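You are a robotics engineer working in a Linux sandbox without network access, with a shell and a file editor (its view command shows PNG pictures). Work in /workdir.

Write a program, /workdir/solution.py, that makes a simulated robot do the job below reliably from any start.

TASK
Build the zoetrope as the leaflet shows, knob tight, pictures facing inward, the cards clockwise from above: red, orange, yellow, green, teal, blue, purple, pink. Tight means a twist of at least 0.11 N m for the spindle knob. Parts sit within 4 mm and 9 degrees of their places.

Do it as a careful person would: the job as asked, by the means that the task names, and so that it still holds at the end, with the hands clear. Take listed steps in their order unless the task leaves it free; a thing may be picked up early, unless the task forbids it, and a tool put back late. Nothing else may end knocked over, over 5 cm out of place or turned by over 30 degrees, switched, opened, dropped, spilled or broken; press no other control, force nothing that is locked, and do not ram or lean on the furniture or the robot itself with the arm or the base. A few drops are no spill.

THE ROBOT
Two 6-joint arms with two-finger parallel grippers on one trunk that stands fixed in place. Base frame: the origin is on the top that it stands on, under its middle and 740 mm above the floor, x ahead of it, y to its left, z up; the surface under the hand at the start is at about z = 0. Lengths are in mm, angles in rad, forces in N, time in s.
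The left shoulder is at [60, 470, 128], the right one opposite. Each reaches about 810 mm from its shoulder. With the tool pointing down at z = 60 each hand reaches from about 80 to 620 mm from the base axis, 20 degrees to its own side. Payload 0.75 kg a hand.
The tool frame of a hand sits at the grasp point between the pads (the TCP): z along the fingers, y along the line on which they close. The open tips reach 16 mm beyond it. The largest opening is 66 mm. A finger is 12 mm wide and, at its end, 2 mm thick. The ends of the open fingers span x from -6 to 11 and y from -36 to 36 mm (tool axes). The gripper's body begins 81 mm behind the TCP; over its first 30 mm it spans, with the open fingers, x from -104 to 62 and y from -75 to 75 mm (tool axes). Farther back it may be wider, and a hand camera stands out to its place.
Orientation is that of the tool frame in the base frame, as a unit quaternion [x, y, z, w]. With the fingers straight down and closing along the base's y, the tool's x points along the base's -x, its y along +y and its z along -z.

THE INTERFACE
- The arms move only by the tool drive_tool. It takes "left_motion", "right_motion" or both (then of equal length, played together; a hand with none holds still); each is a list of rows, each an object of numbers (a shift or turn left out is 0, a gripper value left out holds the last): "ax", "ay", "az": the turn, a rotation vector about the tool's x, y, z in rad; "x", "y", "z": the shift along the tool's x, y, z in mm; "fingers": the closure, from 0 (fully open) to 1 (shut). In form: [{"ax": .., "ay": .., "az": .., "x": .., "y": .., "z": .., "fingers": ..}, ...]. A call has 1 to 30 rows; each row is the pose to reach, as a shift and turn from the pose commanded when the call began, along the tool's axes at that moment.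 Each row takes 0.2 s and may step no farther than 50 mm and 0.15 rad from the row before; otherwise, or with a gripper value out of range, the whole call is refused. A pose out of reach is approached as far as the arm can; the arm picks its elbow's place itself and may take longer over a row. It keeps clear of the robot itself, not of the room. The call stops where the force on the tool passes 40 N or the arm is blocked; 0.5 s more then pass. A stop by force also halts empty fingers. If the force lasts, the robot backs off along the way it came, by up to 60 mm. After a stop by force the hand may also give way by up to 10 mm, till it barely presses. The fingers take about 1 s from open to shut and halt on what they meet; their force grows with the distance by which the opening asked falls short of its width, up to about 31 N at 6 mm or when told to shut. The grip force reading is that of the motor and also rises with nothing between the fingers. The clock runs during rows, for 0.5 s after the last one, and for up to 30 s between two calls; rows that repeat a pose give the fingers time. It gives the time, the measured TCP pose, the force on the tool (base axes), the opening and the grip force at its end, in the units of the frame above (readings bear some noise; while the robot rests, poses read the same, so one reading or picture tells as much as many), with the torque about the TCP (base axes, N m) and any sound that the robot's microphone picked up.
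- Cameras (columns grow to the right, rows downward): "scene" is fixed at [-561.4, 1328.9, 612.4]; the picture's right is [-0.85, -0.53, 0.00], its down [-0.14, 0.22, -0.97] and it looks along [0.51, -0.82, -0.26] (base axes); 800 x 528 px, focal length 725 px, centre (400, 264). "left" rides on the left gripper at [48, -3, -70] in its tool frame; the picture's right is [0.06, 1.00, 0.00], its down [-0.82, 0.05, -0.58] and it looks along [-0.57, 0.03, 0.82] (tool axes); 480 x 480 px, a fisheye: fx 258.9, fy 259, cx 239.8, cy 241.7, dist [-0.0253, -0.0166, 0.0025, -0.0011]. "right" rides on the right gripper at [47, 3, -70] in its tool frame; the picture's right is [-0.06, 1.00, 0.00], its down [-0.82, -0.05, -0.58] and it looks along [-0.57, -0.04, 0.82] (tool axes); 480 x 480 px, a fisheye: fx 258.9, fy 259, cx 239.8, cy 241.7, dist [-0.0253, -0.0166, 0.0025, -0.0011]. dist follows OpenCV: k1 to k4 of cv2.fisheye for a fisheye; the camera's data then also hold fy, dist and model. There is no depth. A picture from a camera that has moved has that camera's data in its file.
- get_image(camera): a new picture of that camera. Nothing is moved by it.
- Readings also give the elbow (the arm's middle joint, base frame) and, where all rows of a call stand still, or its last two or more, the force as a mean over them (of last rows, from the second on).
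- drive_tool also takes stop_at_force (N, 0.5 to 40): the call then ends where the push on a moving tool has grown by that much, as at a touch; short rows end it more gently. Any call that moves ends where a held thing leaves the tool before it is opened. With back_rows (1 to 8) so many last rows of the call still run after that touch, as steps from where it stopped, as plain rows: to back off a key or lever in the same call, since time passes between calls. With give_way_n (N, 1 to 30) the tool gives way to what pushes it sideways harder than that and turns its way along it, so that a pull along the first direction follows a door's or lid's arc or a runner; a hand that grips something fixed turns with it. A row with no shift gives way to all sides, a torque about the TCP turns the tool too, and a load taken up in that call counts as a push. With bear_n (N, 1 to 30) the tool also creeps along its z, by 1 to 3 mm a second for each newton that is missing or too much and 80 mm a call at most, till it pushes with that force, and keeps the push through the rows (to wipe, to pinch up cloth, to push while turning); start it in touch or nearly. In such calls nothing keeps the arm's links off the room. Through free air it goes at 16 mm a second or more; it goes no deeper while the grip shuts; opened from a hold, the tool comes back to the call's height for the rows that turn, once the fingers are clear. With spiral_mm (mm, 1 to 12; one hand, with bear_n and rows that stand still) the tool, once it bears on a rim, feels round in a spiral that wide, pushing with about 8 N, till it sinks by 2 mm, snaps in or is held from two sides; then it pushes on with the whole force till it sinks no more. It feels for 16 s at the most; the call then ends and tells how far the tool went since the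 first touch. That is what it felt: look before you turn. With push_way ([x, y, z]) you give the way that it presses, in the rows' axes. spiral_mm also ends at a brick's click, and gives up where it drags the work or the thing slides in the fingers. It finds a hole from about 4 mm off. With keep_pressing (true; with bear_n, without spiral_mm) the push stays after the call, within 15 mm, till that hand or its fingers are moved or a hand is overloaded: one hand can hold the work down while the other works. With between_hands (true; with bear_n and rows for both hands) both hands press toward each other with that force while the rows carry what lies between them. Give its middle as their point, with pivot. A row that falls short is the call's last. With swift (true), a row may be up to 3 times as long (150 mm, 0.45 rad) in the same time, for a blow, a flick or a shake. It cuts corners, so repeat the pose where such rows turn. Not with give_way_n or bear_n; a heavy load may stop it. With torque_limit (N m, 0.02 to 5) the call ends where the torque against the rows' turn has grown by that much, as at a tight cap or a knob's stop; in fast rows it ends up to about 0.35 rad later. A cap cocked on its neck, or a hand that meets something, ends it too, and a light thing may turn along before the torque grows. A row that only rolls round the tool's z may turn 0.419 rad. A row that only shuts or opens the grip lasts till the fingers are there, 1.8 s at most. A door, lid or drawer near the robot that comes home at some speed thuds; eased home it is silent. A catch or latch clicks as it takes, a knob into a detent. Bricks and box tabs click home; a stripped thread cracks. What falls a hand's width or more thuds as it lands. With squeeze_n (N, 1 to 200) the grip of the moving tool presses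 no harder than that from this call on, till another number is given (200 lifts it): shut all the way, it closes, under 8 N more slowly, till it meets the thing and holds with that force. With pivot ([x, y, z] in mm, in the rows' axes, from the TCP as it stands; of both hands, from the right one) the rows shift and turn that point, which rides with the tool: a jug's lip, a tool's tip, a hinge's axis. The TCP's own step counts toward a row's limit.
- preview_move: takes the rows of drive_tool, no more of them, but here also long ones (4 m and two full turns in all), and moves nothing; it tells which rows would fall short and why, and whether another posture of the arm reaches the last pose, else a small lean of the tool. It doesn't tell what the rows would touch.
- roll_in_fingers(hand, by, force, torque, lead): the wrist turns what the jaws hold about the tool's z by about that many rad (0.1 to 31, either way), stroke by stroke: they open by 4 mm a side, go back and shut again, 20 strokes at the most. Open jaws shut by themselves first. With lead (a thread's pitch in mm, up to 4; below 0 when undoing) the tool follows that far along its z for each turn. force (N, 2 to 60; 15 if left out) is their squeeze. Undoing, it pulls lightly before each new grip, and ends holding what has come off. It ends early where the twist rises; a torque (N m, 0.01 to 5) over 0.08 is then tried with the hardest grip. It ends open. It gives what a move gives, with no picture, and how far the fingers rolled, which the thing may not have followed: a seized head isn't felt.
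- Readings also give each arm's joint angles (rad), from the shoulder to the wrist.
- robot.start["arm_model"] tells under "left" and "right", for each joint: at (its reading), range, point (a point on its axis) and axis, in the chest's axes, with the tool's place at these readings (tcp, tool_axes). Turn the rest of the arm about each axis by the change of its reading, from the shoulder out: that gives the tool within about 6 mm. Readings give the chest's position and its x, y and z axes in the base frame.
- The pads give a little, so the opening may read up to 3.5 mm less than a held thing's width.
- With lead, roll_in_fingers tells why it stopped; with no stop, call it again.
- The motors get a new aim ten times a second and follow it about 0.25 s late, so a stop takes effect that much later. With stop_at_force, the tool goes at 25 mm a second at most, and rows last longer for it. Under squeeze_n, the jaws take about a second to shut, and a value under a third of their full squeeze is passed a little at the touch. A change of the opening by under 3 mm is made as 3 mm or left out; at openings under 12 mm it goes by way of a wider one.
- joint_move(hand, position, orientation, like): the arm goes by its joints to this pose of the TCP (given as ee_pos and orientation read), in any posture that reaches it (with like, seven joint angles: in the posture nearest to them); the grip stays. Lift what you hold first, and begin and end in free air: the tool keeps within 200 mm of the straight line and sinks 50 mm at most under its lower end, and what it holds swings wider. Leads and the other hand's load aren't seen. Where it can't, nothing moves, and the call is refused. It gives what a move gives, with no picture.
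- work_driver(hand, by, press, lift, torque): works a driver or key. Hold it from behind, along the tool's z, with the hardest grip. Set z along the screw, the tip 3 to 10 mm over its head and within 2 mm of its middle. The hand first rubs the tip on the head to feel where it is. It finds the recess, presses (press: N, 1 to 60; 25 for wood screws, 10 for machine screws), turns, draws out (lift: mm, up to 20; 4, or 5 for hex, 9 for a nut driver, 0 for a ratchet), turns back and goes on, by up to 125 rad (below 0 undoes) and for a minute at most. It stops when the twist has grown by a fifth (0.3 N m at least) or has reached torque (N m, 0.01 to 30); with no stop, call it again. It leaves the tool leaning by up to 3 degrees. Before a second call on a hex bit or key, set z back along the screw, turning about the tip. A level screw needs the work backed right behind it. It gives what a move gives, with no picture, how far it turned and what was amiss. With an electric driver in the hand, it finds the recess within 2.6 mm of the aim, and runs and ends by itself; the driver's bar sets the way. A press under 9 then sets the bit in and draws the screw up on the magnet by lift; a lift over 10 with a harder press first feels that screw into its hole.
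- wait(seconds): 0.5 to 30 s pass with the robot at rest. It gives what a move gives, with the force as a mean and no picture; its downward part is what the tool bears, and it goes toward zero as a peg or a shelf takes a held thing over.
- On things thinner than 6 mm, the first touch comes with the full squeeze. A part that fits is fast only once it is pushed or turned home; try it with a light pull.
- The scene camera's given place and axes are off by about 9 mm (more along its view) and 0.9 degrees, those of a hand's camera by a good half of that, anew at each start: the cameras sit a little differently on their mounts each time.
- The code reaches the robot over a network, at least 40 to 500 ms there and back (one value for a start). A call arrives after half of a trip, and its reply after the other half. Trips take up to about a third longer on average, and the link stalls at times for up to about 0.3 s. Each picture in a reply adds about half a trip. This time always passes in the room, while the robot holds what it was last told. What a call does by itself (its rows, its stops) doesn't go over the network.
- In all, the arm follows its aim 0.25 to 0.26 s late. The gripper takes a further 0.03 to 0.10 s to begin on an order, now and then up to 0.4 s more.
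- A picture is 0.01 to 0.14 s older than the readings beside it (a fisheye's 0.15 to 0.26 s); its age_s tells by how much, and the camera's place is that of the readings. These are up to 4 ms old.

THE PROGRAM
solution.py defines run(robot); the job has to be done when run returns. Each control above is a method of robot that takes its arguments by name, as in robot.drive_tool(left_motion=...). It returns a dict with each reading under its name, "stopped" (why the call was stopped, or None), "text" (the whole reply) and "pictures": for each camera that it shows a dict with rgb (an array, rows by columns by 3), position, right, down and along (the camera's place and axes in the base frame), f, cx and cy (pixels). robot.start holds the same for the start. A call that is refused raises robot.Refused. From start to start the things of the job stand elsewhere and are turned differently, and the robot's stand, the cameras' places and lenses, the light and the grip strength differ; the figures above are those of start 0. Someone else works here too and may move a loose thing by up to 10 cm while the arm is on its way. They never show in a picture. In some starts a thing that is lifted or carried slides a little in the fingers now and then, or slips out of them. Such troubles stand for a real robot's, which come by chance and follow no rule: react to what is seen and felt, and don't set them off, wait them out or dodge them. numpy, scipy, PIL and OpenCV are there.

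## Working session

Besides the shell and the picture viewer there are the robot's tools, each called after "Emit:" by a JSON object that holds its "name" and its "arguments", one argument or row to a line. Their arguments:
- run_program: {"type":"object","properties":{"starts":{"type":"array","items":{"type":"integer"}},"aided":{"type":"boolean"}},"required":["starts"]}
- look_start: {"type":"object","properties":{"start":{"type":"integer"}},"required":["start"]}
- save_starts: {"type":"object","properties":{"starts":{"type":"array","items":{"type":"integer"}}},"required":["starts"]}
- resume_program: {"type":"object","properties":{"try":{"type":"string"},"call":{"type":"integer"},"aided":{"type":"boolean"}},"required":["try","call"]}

Start 0 reads:
time_s: 0.0
left_ee_pos: [349.3, 41.2, 220.2]
left_orientation: [0.004, 1.0, 0.007, -0.006]
left_ft_force: [1.2, 0.4, -0.1]
left_torque: [-0.01, -0.02, 0.0]
left_grip_width: 66.0
left_finger_force: 0.0
left_joint angles: [0.976, 0.696, 0.0, 0.536, 0.002, 1.929, 0.97]
left_elbow: [193.1, 273.0, 320.0]
right_ee_pos: [273.1, -224.9, 308.0]
right_orientation: [-0.002, 1.0, -0.005, -0.004]
right_ft_force: [-0.2, -1.1, 0.3]
right_torque: [0.06, 0.01, 0.03]
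right_grip_width: 66.0
right_finger_force: 0.1
right_joint angles: [0.855, -0.073, 0.0, 1.388, 0.0, 1.841, 0.852]
right_elbow: [85.0, -442.0, 431.9]
chest position: [-0.2, 0.1, 128.0]
chest axes: [[1.0, 0.0, 0.0], [0.0, 1.0, 0.0], [0.0, 0.0, 1.0]]
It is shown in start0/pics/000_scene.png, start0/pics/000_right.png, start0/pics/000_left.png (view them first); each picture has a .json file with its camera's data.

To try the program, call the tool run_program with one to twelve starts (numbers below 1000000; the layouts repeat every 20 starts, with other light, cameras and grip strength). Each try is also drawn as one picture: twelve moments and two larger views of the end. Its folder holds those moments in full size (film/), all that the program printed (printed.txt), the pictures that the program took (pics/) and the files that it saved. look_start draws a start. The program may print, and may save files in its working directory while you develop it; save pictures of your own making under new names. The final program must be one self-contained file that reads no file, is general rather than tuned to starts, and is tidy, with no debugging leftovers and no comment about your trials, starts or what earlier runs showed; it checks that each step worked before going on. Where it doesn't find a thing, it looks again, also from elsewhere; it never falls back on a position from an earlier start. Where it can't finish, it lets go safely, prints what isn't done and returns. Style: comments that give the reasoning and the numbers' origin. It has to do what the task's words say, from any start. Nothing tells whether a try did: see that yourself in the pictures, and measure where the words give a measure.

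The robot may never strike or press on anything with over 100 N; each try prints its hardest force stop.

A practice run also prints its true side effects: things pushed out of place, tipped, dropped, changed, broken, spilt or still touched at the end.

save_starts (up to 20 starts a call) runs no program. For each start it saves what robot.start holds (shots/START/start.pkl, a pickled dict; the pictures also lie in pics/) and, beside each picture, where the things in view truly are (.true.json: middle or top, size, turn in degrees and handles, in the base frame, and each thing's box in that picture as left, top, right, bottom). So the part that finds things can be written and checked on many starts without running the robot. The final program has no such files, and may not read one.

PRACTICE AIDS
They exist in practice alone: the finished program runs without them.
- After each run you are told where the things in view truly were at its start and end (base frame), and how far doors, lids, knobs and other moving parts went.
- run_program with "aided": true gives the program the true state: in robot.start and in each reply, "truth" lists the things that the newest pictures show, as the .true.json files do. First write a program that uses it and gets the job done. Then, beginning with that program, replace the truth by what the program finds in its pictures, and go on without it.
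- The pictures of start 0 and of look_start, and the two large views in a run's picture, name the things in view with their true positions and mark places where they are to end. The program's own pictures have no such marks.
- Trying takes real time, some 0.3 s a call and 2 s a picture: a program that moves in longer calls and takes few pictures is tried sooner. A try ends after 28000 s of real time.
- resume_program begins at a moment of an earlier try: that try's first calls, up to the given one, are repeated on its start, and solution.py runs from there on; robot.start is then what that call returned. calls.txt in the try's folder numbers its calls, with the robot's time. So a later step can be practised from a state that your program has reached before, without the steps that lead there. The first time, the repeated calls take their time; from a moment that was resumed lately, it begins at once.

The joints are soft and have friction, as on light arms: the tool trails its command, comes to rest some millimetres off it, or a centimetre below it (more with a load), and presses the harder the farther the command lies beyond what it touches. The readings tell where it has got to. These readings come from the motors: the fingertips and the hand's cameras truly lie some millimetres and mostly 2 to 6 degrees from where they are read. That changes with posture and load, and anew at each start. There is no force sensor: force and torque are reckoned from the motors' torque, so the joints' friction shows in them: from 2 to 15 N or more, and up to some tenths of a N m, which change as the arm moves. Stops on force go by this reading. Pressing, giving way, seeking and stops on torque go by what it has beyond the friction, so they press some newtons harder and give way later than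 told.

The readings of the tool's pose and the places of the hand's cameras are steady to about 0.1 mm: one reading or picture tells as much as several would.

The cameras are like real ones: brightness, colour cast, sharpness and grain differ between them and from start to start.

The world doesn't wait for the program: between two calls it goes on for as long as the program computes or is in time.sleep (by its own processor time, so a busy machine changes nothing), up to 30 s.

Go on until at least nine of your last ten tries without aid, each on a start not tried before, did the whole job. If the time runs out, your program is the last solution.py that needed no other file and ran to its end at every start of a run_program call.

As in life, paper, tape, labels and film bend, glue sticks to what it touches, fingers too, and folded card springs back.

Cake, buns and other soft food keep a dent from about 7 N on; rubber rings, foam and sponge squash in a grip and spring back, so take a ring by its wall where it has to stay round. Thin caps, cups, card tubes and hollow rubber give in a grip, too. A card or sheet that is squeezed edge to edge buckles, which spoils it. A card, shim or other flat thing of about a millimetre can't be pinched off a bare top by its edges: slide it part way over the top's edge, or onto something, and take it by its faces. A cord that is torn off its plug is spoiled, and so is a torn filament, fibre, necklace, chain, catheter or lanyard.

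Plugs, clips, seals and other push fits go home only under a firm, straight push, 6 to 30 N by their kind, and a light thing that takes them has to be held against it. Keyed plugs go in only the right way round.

```bash
cd /workdir; ls -laR . | head -50; cat start0/pics/*.json; nproc; free -g; python3 -V
```

```text
.:
total 16
drwxr-xr-x  4 agent agent 4096 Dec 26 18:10 .
drwxr-xr-x 22 root  root  4096 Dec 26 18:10 ..
drwxr-xr-x  2 agent agent 4096 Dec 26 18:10 pics
drwxr-xr-x  3 agent agent 4096 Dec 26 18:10 start0

./pics:
total 8
drwxr-xr-x 2 agent agent 4096 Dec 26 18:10 .
drwxr-xr-x 4 agent agent 4096 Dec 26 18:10 ..

./start0:
total 12
drwxr-xr-x 3 agent agent 4096 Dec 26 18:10 .
drwxr-xr-x 4 agent agent 4096 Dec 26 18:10 ..
drwxr-xr-x 2 agent agent 4096 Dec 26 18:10 pics

./start0/pics:
total 1244
drwxr-xr-x 2 agent agent   4096 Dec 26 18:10 .
drwxr-xr-x 3 agent agent   4096 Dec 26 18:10 ..
-rw-r--r-- 1 agent agent    270 Jan  1  1970 000_left.json
-rw-r--r-- 1 agent agent 297750 Jan  1  1970 000_left.png
-rw-r--r-- 1 agent agent    273 Jan  1  1970 000_right.json
-rw-r--r-- 1 agent agent 301141 Jan  1  1970 000_right.png
-rw-r--r-- 1 agent agent    198 Jan  1  1970 000_scene.json
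-rw-r--r-- 1 agent agent 651206 Jan  1  1970 000_scene.png
{"position": [302.7, 37.2, 291.3], "right": [-0.054, 0.9984, 0.0154], "down": [0.8233, 0.0359, 0.5664], "along": [0.5649, 0.0432, -0.824], "f": 258.9, "cx": 239.8, "cy": 241.7, "fy": 259.0, "dist": [-0.0253, -0.0166, 0.0025, -0.0011], "model": "fisheye", "age_s": 0.209}{"position": [227.4, -221.4, 377.7], "right": [0.056, 0.9984, -0.0107], "down": [0.8214, -0.04, 0.5689], "along": [0.5676, -0.0407, -0.8224], "f": 258.9, "cx": 239.8, "cy": 241.7, "fy": 259.0, "dist": [-0.0253, -0.0166, 0.0025, -0.0011], "model": "fisheye", "age_s": 0.182}{"position": [-561.4, 1328.9, 612.4], "right": [-0.8469, -0.5318, 0.0], "down": [-0.1358, 0.2163, -0.9668], "along": [0.5141, -0.8188, -0.2554], "f": 725.3, "cx": 400.0, "cy": 264.0, "age_s": 0.083}2
               total        used        free      shared  buff/cache   available
Mem:               3           0           3           0           0           3
Swap:              0           0           0
Python 3.13.15
```

View /workdir/start0/pics/000_scene.png

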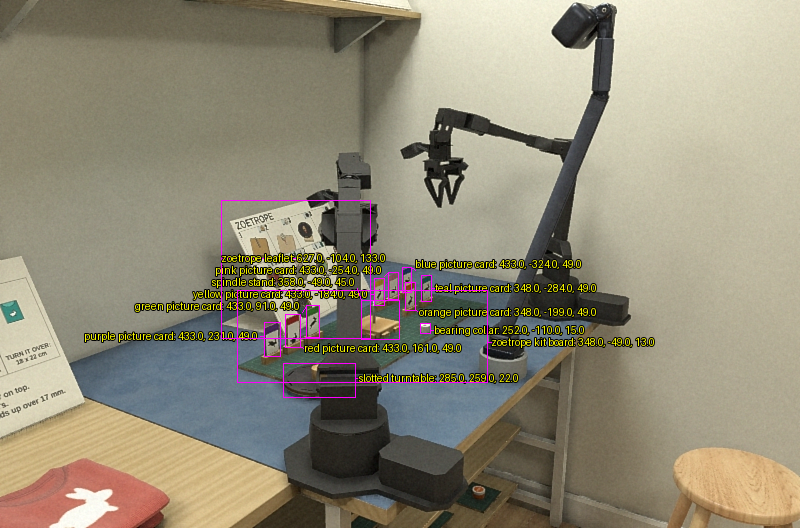

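View /workdir/start0/pics/000_right.png

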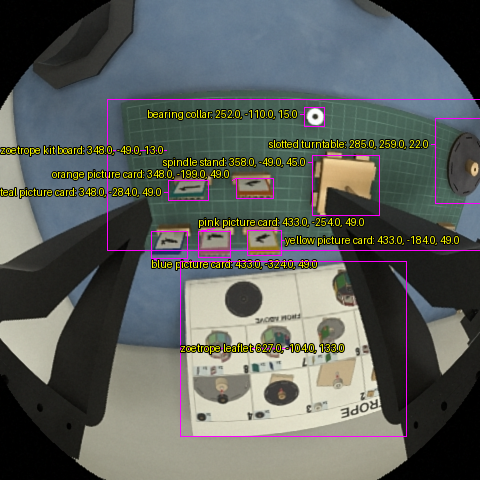

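View /workdir/start0/pics/000_left.png

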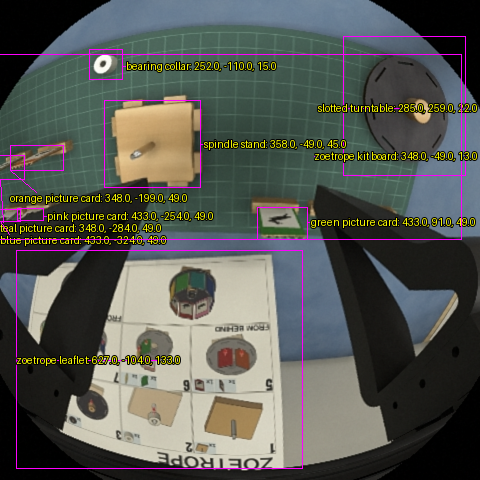

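Emit:
{"name": "save_starts", "arguments": {
  "starts": [0,1,2,3,4,5,6,7,8,9,10,11,12,13,14,15,16,17,18,19]
}}

```text
shots/0: start.pkl, pics/000_scene.true.json, pics/000_right.true.json, pics/000_left.true.json
shots/1: start.pkl, pics/000_scene.true.json, pics/000_right.true.json, pics/000_left.true.json
shots/2: start.pkl, pics/000_scene.true.json, pics/000_right.true.json, pics/000_left.true.json
shots/3: start.pkl, pics/000_scene.true.json, pics/000_right.true.json, pics/000_left.true.json
shots/4: start.pkl, pics/000_scene.true.json, pics/000_right.true.json, pics/000_left.true.json
shots/5: start.pkl, pics/000_scene.true.json, pics/000_right.true.json, pics/000_left.true.json
shots/6: start.pkl, pics/000_scene.true.json, pics/000_right.true.json, pics/000_left.true.json
shots/7: start.pkl, pics/000_scene.true.json, pics/000_right.true.json, pics/000_left.true.json
shots/8: start.pkl, pics/000_scene.true.json, pics/000_right.true.json, pics/000_left.true.json
shots/9: start.pkl, pics/000_scene.true.json, pics/000_right.true.json, pics/000_left.true.json
shots/10: start.pkl, pics/000_scene.true.json, pics/000_right.true.json, pics/000_left.true.json
shots/11: start.pkl, pics/000_scene.true.json, pics/000_right.true.json, pics/000_left.true.json
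shots/12: start.pkl, pics/000_scene.true.json, pics/000_right.true.json, pics/000_left.true.json
shots/13: start.pkl, pics/000_scene.true.json, pics/000_right.true.json, pics/000_left.true.json
shots/14: start.pkl, pics/000_scene.true.json, pics/000_right.true.json, pics/000_left.true.json
shots/15: start.pkl, pics/000_scene.true.json, pics/000_right.true.json, pics/000_left.true.json
shots/16: start.pkl, pics/000_scene.true.json, pics/000_right.true.json, pics/000_left.true.json
shots/17: start.pkl, pics/000_scene.true.json, pics/000_right.true.json, pics/000_left.true.json
shots/18: start.pkl, pics/000_scene.true.json, pics/000_right.true.json, pics/000_left.true.json
shots/19: start.pkl, pics/000_scene.true.json, pics/000_right.true.json, pics/000_left.true.json
```

```bash
cd /workdir; ls shots/0/pics; cat shots/0/pics/000_scene.true.json; echo; cat shots/0/pics/000_left.true.json; python3 -c "
import pickle
s=pickle.load(open('shots/0/start.pkl','rb'))
for k,v in s.items():
    if k=='pictures':
        for c,p in v.items(): print(c,{a:b for a,b in p.items() if a!='rgb'})
    else: print(k,repr(v))
"; pip list 2>/dev/null
```

```text
000_left.json
000_left.png
000_left.true.json
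000_right.json
000_right.png
000_right.true.json
000_scene.json
000_scene.png
000_scene.true.json
{"time_s": 0.0, "things": [{"name": "bearing collar", "centre": [252.0, -110.0, 15.0], "size": [24.0, 23.0, 16.0], "yaw": 69.0, "tilt": 0, "foot_top_z": [7.0, 23.0], "box": [420, 323, 430, 333]}, {"name": "slotted turntable", "centre": [285.0, 259.0, 22.0], "size": [144.0, 144.0, 30.0], "yaw": 104.0, "tilt": 0, "foot_top_z": [7.0, 37.0], "box": [283, 363, 355, 397]}, {"name": "red picture card", "centre": [433.0, 161.0, 49.0], "size": [44.0, 3.0, 80.0], "yaw": -90.0, "tilt": 1, "foot_top_z": [9.0, 89.0], "box": [285, 314, 300, 347]}, {"name": "orange picture card", "centre": [348.0, -199.0, 49.0], "size": [44.0, 3.0, 80.0], "yaw": -90.0, "tilt": 1, "foot_top_z": [9.0, 89.0], "box": [405, 282, 415, 310]}, {"name": "yellow picture card", "centre": [433.0, -184.0, 49.0], "size": [44.0, 3.0, 80.0], "yaw": -90.0, "tilt": 1, "foot_top_z": [9.0, 89.0], "box": [374, 278, 384, 305]}, {"name": "green picture card", "centre": [433.0, 91.0, 49.0], "size": [44.0, 3.0, 80.0], "yaw": -90.0, "tilt": 1, "foot_top_z": [9.0, 89.0], "box": [306, 305, 319, 337]}, {"name": "teal picture card", "centre": [348.0, -284.0, 49.0], "size": [44.0, 3.0, 80.0], "yaw": -90.0, "tilt": 1, "foot_top_z": [9.0, 89.0], "box": [421, 275, 431, 301]}, {"name": "blue picture card", "centre": [433.0, -324.0, 49.0], "size": [44.0, 3.0, 80.0], "yaw": -90.0, "tilt": 1, "foot_top_z": [9.0, 89.0], "box": [402, 267, 411, 292]}, {"name": "purple picture card", "centre": [433.0, 231.0, 49.0], "size": [44.0, 3.0, 80.0], "yaw": -90.0, "tilt": 1, "foot_top_z": [9.0, 89.0], "box": [264, 322, 280, 356]}, {"name": "pink picture card", "centre": [433.0, -254.0, 49.0], "size": [44.0, 3.0, 80.0], "yaw": -90.0, "tilt": 1, "foot_top_z":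 [9.0, 89.0], "box": [388, 272, 398, 299]}, {"name": "spindle stand", "centre": [358.0, -49.0, 45.0], "size": [90.0, 90.0, 76.0], "yaw": -90.0, "tilt": 0, "foot_top_z": [7.0, 83.0], "box": [361, 300, 399, 339]}, {"name": "zoetrope kit board", "centre": [348.0, -49.0, 13.0], "size": [680.0, 260.0, 25.0], "yaw": -90.0, "tilt": 0, "foot_top_z": [0.0, 25.0], "box": [237, 290, 487, 382]}, {"name": "zoetrope leaflet", "centre": [627.0, -104.0, 133.0], "size": [420.0, 193.0, 265.0], "yaw": -84.0, "tilt": 0, "foot_top_z": [0.0, 265.0], "box": [221, 200, 370, 338]}]}
{"time_s": 0.0, "things": [{"name": "bearing collar", "centre": [252.0, -110.0, 15.0], "size": [24.0, 23.0, 16.0], "yaw": 69.0, "tilt": 0, "foot_top_z": [7.0, 23.0], "box": [89, 49, 122, 79]}, {"name": "slotted turntable", "centre": [285.0, 259.0, 22.0], "size": [144.0, 144.0, 30.0], "yaw": 104.0, "tilt": 0, "foot_top_z": [7.0, 37.0], "box": [343, 36, 465, 175]}, {"name": "red picture card", "centre": [433.0, 161.0, 49.0], "size": [44.0, 3.0, 80.0], "yaw": -90.0, "tilt": 1, "foot_top_z": [9.0, 89.0]}, {"name": "orange picture card", "centre": [348.0, -199.0, 49.0], "size": [44.0, 3.0, 80.0], "yaw": -90.0, "tilt": 1, "foot_top_z": [9.0, 89.0], "box": [10, 145, 63, 170]}, {"name": "yellow picture card", "centre": [433.0, -184.0, 49.0], "size": [44.0, 3.0, 80.0], "yaw": -90.0, "tilt": 1, "foot_top_z": [9.0, 89.0]}, {"name": "green picture card", "centre": [433.0, 91.0, 49.0], "size": [44.0, 3.0, 80.0], "yaw": -90.0, "tilt": 1, "foot_top_z": [9.0, 89.0], "box": [257, 207, 307, 239]}, {"name": "teal picture card", "centre": [348.0, -284.0, 49.0], "size": [44.0, 3.0, 80.0], "yaw": -90.0, "tilt": 1, "foot_top_z": [9.0, 89.0], "box": [-18, 155, 24, 179]}, {"name": "blue picture card", "centre": [433.0, -324.0, 49.0], "size":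 [44.0, 3.0, 80.0], "yaw": -90.0, "tilt": 1, "foot_top_z": [9.0, 89.0], "box": [-2, 209, 20, 221]}, {"name": "purple picture card", "centre": [433.0, 231.0, 49.0], "size": [44.0, 3.0, 80.0], "yaw": -90.0, "tilt": 1, "foot_top_z": [9.0, 89.0]}, {"name": "pink picture card", "centre": [433.0, -254.0, 49.0], "size": [44.0, 3.0, 80.0], "yaw": -90.0, "tilt": 1, "foot_top_z": [9.0, 89.0], "box": [17, 208, 43, 220]}, {"name": "spindle stand", "centre": [358.0, -49.0, 45.0], "size": [90.0, 90.0, 76.0], "yaw": -90.0, "tilt": 0, "foot_top_z": [7.0, 83.0], "box": [104, 100, 200, 187]}, {"name": "zoetrope kit board", "centre": [348.0, -49.0, 13.0], "size": [680.0, 260.0, 25.0], "yaw": -90.0, "tilt": 0, "foot_top_z": [0.0, 25.0], "box": [-37, 54, 461, 239]}, {"name": "zoetrope leaflet", "centre": [627.0, -104.0, 133.0], "size": [420.0, 193.0, 265.0], "yaw": -84.0, "tilt": 0, "foot_top_z": [0.0, 265.0], "box": [16, 250, 302, 468]}]}stopped None
text 'time_s: 0.0\nleft_ee_pos: [349.3, 41.2, 220.2]\nleft_orientation: [0.004, 1.0, 0.007, -0.006]\nleft_ft_force: [1.2, 0.4, -0.1]\nleft_torque: [-0.01, -0.02, 0.0]\nleft_grip_width: 66.0\nleft_finger_force: 0.0\nleft_joint angles: [0.976, 0.696, 0.0, 0.536, 0.002, 1.929, 0.97]\nleft_elbow: [193.1, 273.0, 320.0]\nright_ee_pos: [273.1, -224.9, 308.0]\nright_orientation: [-0.002, 1.0, -0.005, -0.004]\nright_ft_force: [-0.2, -1.1, 0.3]\nright_torque: [0.06, 0.01, 0.03]\nright_grip_width: 66.0\nright_finger_force: 0.1\nright_joint angles: [0.855, -0.073, 0.0, 1.388, 0.0, 1.841, 0.852]\nright_elbow: [85.0, -442.0, 431.9]\nchest position: [-0.2, 0.1, 128.0]\nchest axes: [[1.0, 0.0, 0.0], [0.0, 1.0, 0.0], [0.0, 0.0, 1.0]]'
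time_s 0.0
left_ee_pos [349.3, 41.2, 220.2]
left_orientation [0.004, 1.0, 0.007, -0.006]
left_ft_force [1.2, 0.4, -0.1]
left_torque [-0.01, -0.02, 0.0]
left_grip_width 66.0
left_finger_force 0.0
left_joint angles [0.976, 0.696, 0.0, 0.536, 0.002, 1.929, 0.97]
left_elbow [193.1, 273.0, 320.0]
right_ee_pos [273.1, -224.9, 308.0]
right_orientation [-0.002, 1.0, -0.005, -0.004]
right_ft_force [-0.2, -1.1, 0.3]
right_torque [0.06, 0.01, 0.03]
right_grip_width 66.0
right_finger_force 0.1
right_joint angles [0.855, -0.073, 0.0, 1.388, 0.0, 1.841, 0.852]
right_elbow [85.0, -442.0, 431.9]
chest position [-0.2, 0.1, 128.0]
chest axes [[1.0, 0.0, 0.0], [0.0, 1.0, 0.0], [0.0, 0.0, 1.0]]
scene {'position': array([-561.4, 1328.9,  612.4]), 'right': array([-0.8469, -0.5318,  0.    ]), 'down': array([-0.1358,  0.2163, -0.9668]), 'along': array([ 0.5141, -0.8188, -0.2554]), 'f': 725.3, 'cx': 400.0, 'cy': 264.0, 'age_s': 0.083}
right {'position': array([ 227.4, -221.4,  377.7]), 'right': array([ 0.056 ,  0.9984, -0.0107]), 'down': array([ 0.8214, -0.04  ,  0.5689]), 'along': array([ 0.5676, -0.0407, -0.8224]), 'f': 258.9, 'cx': 239.8, 'cy': 241.7, 'fy': 259.0, 'dist': array([-0.0253, -0.0166,  0.0025, -0.0011]), 'model': 'fisheye', 'age_s': 0.182}
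left {'position': array([302.7,  37.2, 291.3]), 'right': array([-0.054 ,  0.9984,  0.0154]), 'down': array([0.8233, 0.0359, 0.5664]), 'along': array([ 0.5649,  0.0432, -0.824 ]), 'f': 258.9, 'cx': 239.8, 'cy': 241.7, 'fy': 259.0, 'dist': array([-0.0253, -0.0166,  0.0025, -0.0011]), 'model': 'fisheye', 'age_s': 0.209}
arm_model {'left': {'at': [0.97651, 0.69569, 0.0, 0.53651, 0.00262, 1.92807, 0.97005], 'range': [[-3.05433, 3.05433], [-1.81514, 1.22173], [0.0, 0.0], [0.03491, 3.10669], [-3.05433, 3.05433], [-1.8326, 2.19911], [-3.05433, 3.05433]], 'point': [[60.0, 470.0, -48.0], [60.0, 470.0, 0.0], [60.0, 470.0, 0.0], [193.3, 272.8, 192.1], [298.9, 116.5, 258.6], [351.7, 38.4, 291.8], [350.4, 39.8, 187.1]], 'axis': [[0.0, 0.0, -1.0], [0.8285, 0.5599, 0.0], [0.0, 0.0, 0.0], [0.8285, 0.5599, 0.0], [-0.5281, 0.7815, -0.3322], [0.829, 0.5592, -0.0025], [0.0124, -0.0141, 0.9998]], 'slides': [False, False, False, False, False, False, False], 'tcp': [349.3, 41.2, 92.1], 'tool_axes': [[-0.9999, 0.0065, 0.0117], [0.0067, 0.9999, 0.014], [-0.0117, 0.0141, -0.9998]]}, 'right': {'at': [0.85573, -0.0733, 0.0, 1.38823, -0.00017, 1.84062, 0.85224], 'range': [[-3.05433, 3.05433], [-1.81514, 1.22173], [0.0, 0.0], [0.03491, 3.10669], [-3.05433, 3.05433], [-1.8326, 2.19911], [-3.05433, 3.05433]], 'point': [[60.0, -470.0, -48.0], [60.0, -470.0, 0.0], [60.0, -470.0, 0.0], [84.5, -441.7, 303.6], [211.4, -295.7, 354.2], [274.8, -222.6, 379.5], [273.9, -223.7, 274.8]], 'axis': [[0.0, 0.0, 1.0], [-0.7551, 0.6557, 0.0], [0.0, 0.0, 0.0], [-0.7551, 0.6557, 0.0], [0.6343, 0.7305, 0.253], [-0.755, 0.6557, -0.0003], [-0.009, -0.0108, -0.9999]], 'slides': [False, False, False, False, False, False, False], 'tcp': [273.1, -224.8, 179.8], 'tool_axes': [[-1.0, -0.0027, 0.0083], [-0.0028, 0.9999, -0.0108], [-0.0082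, -0.0108, -0.9999]]}}
```

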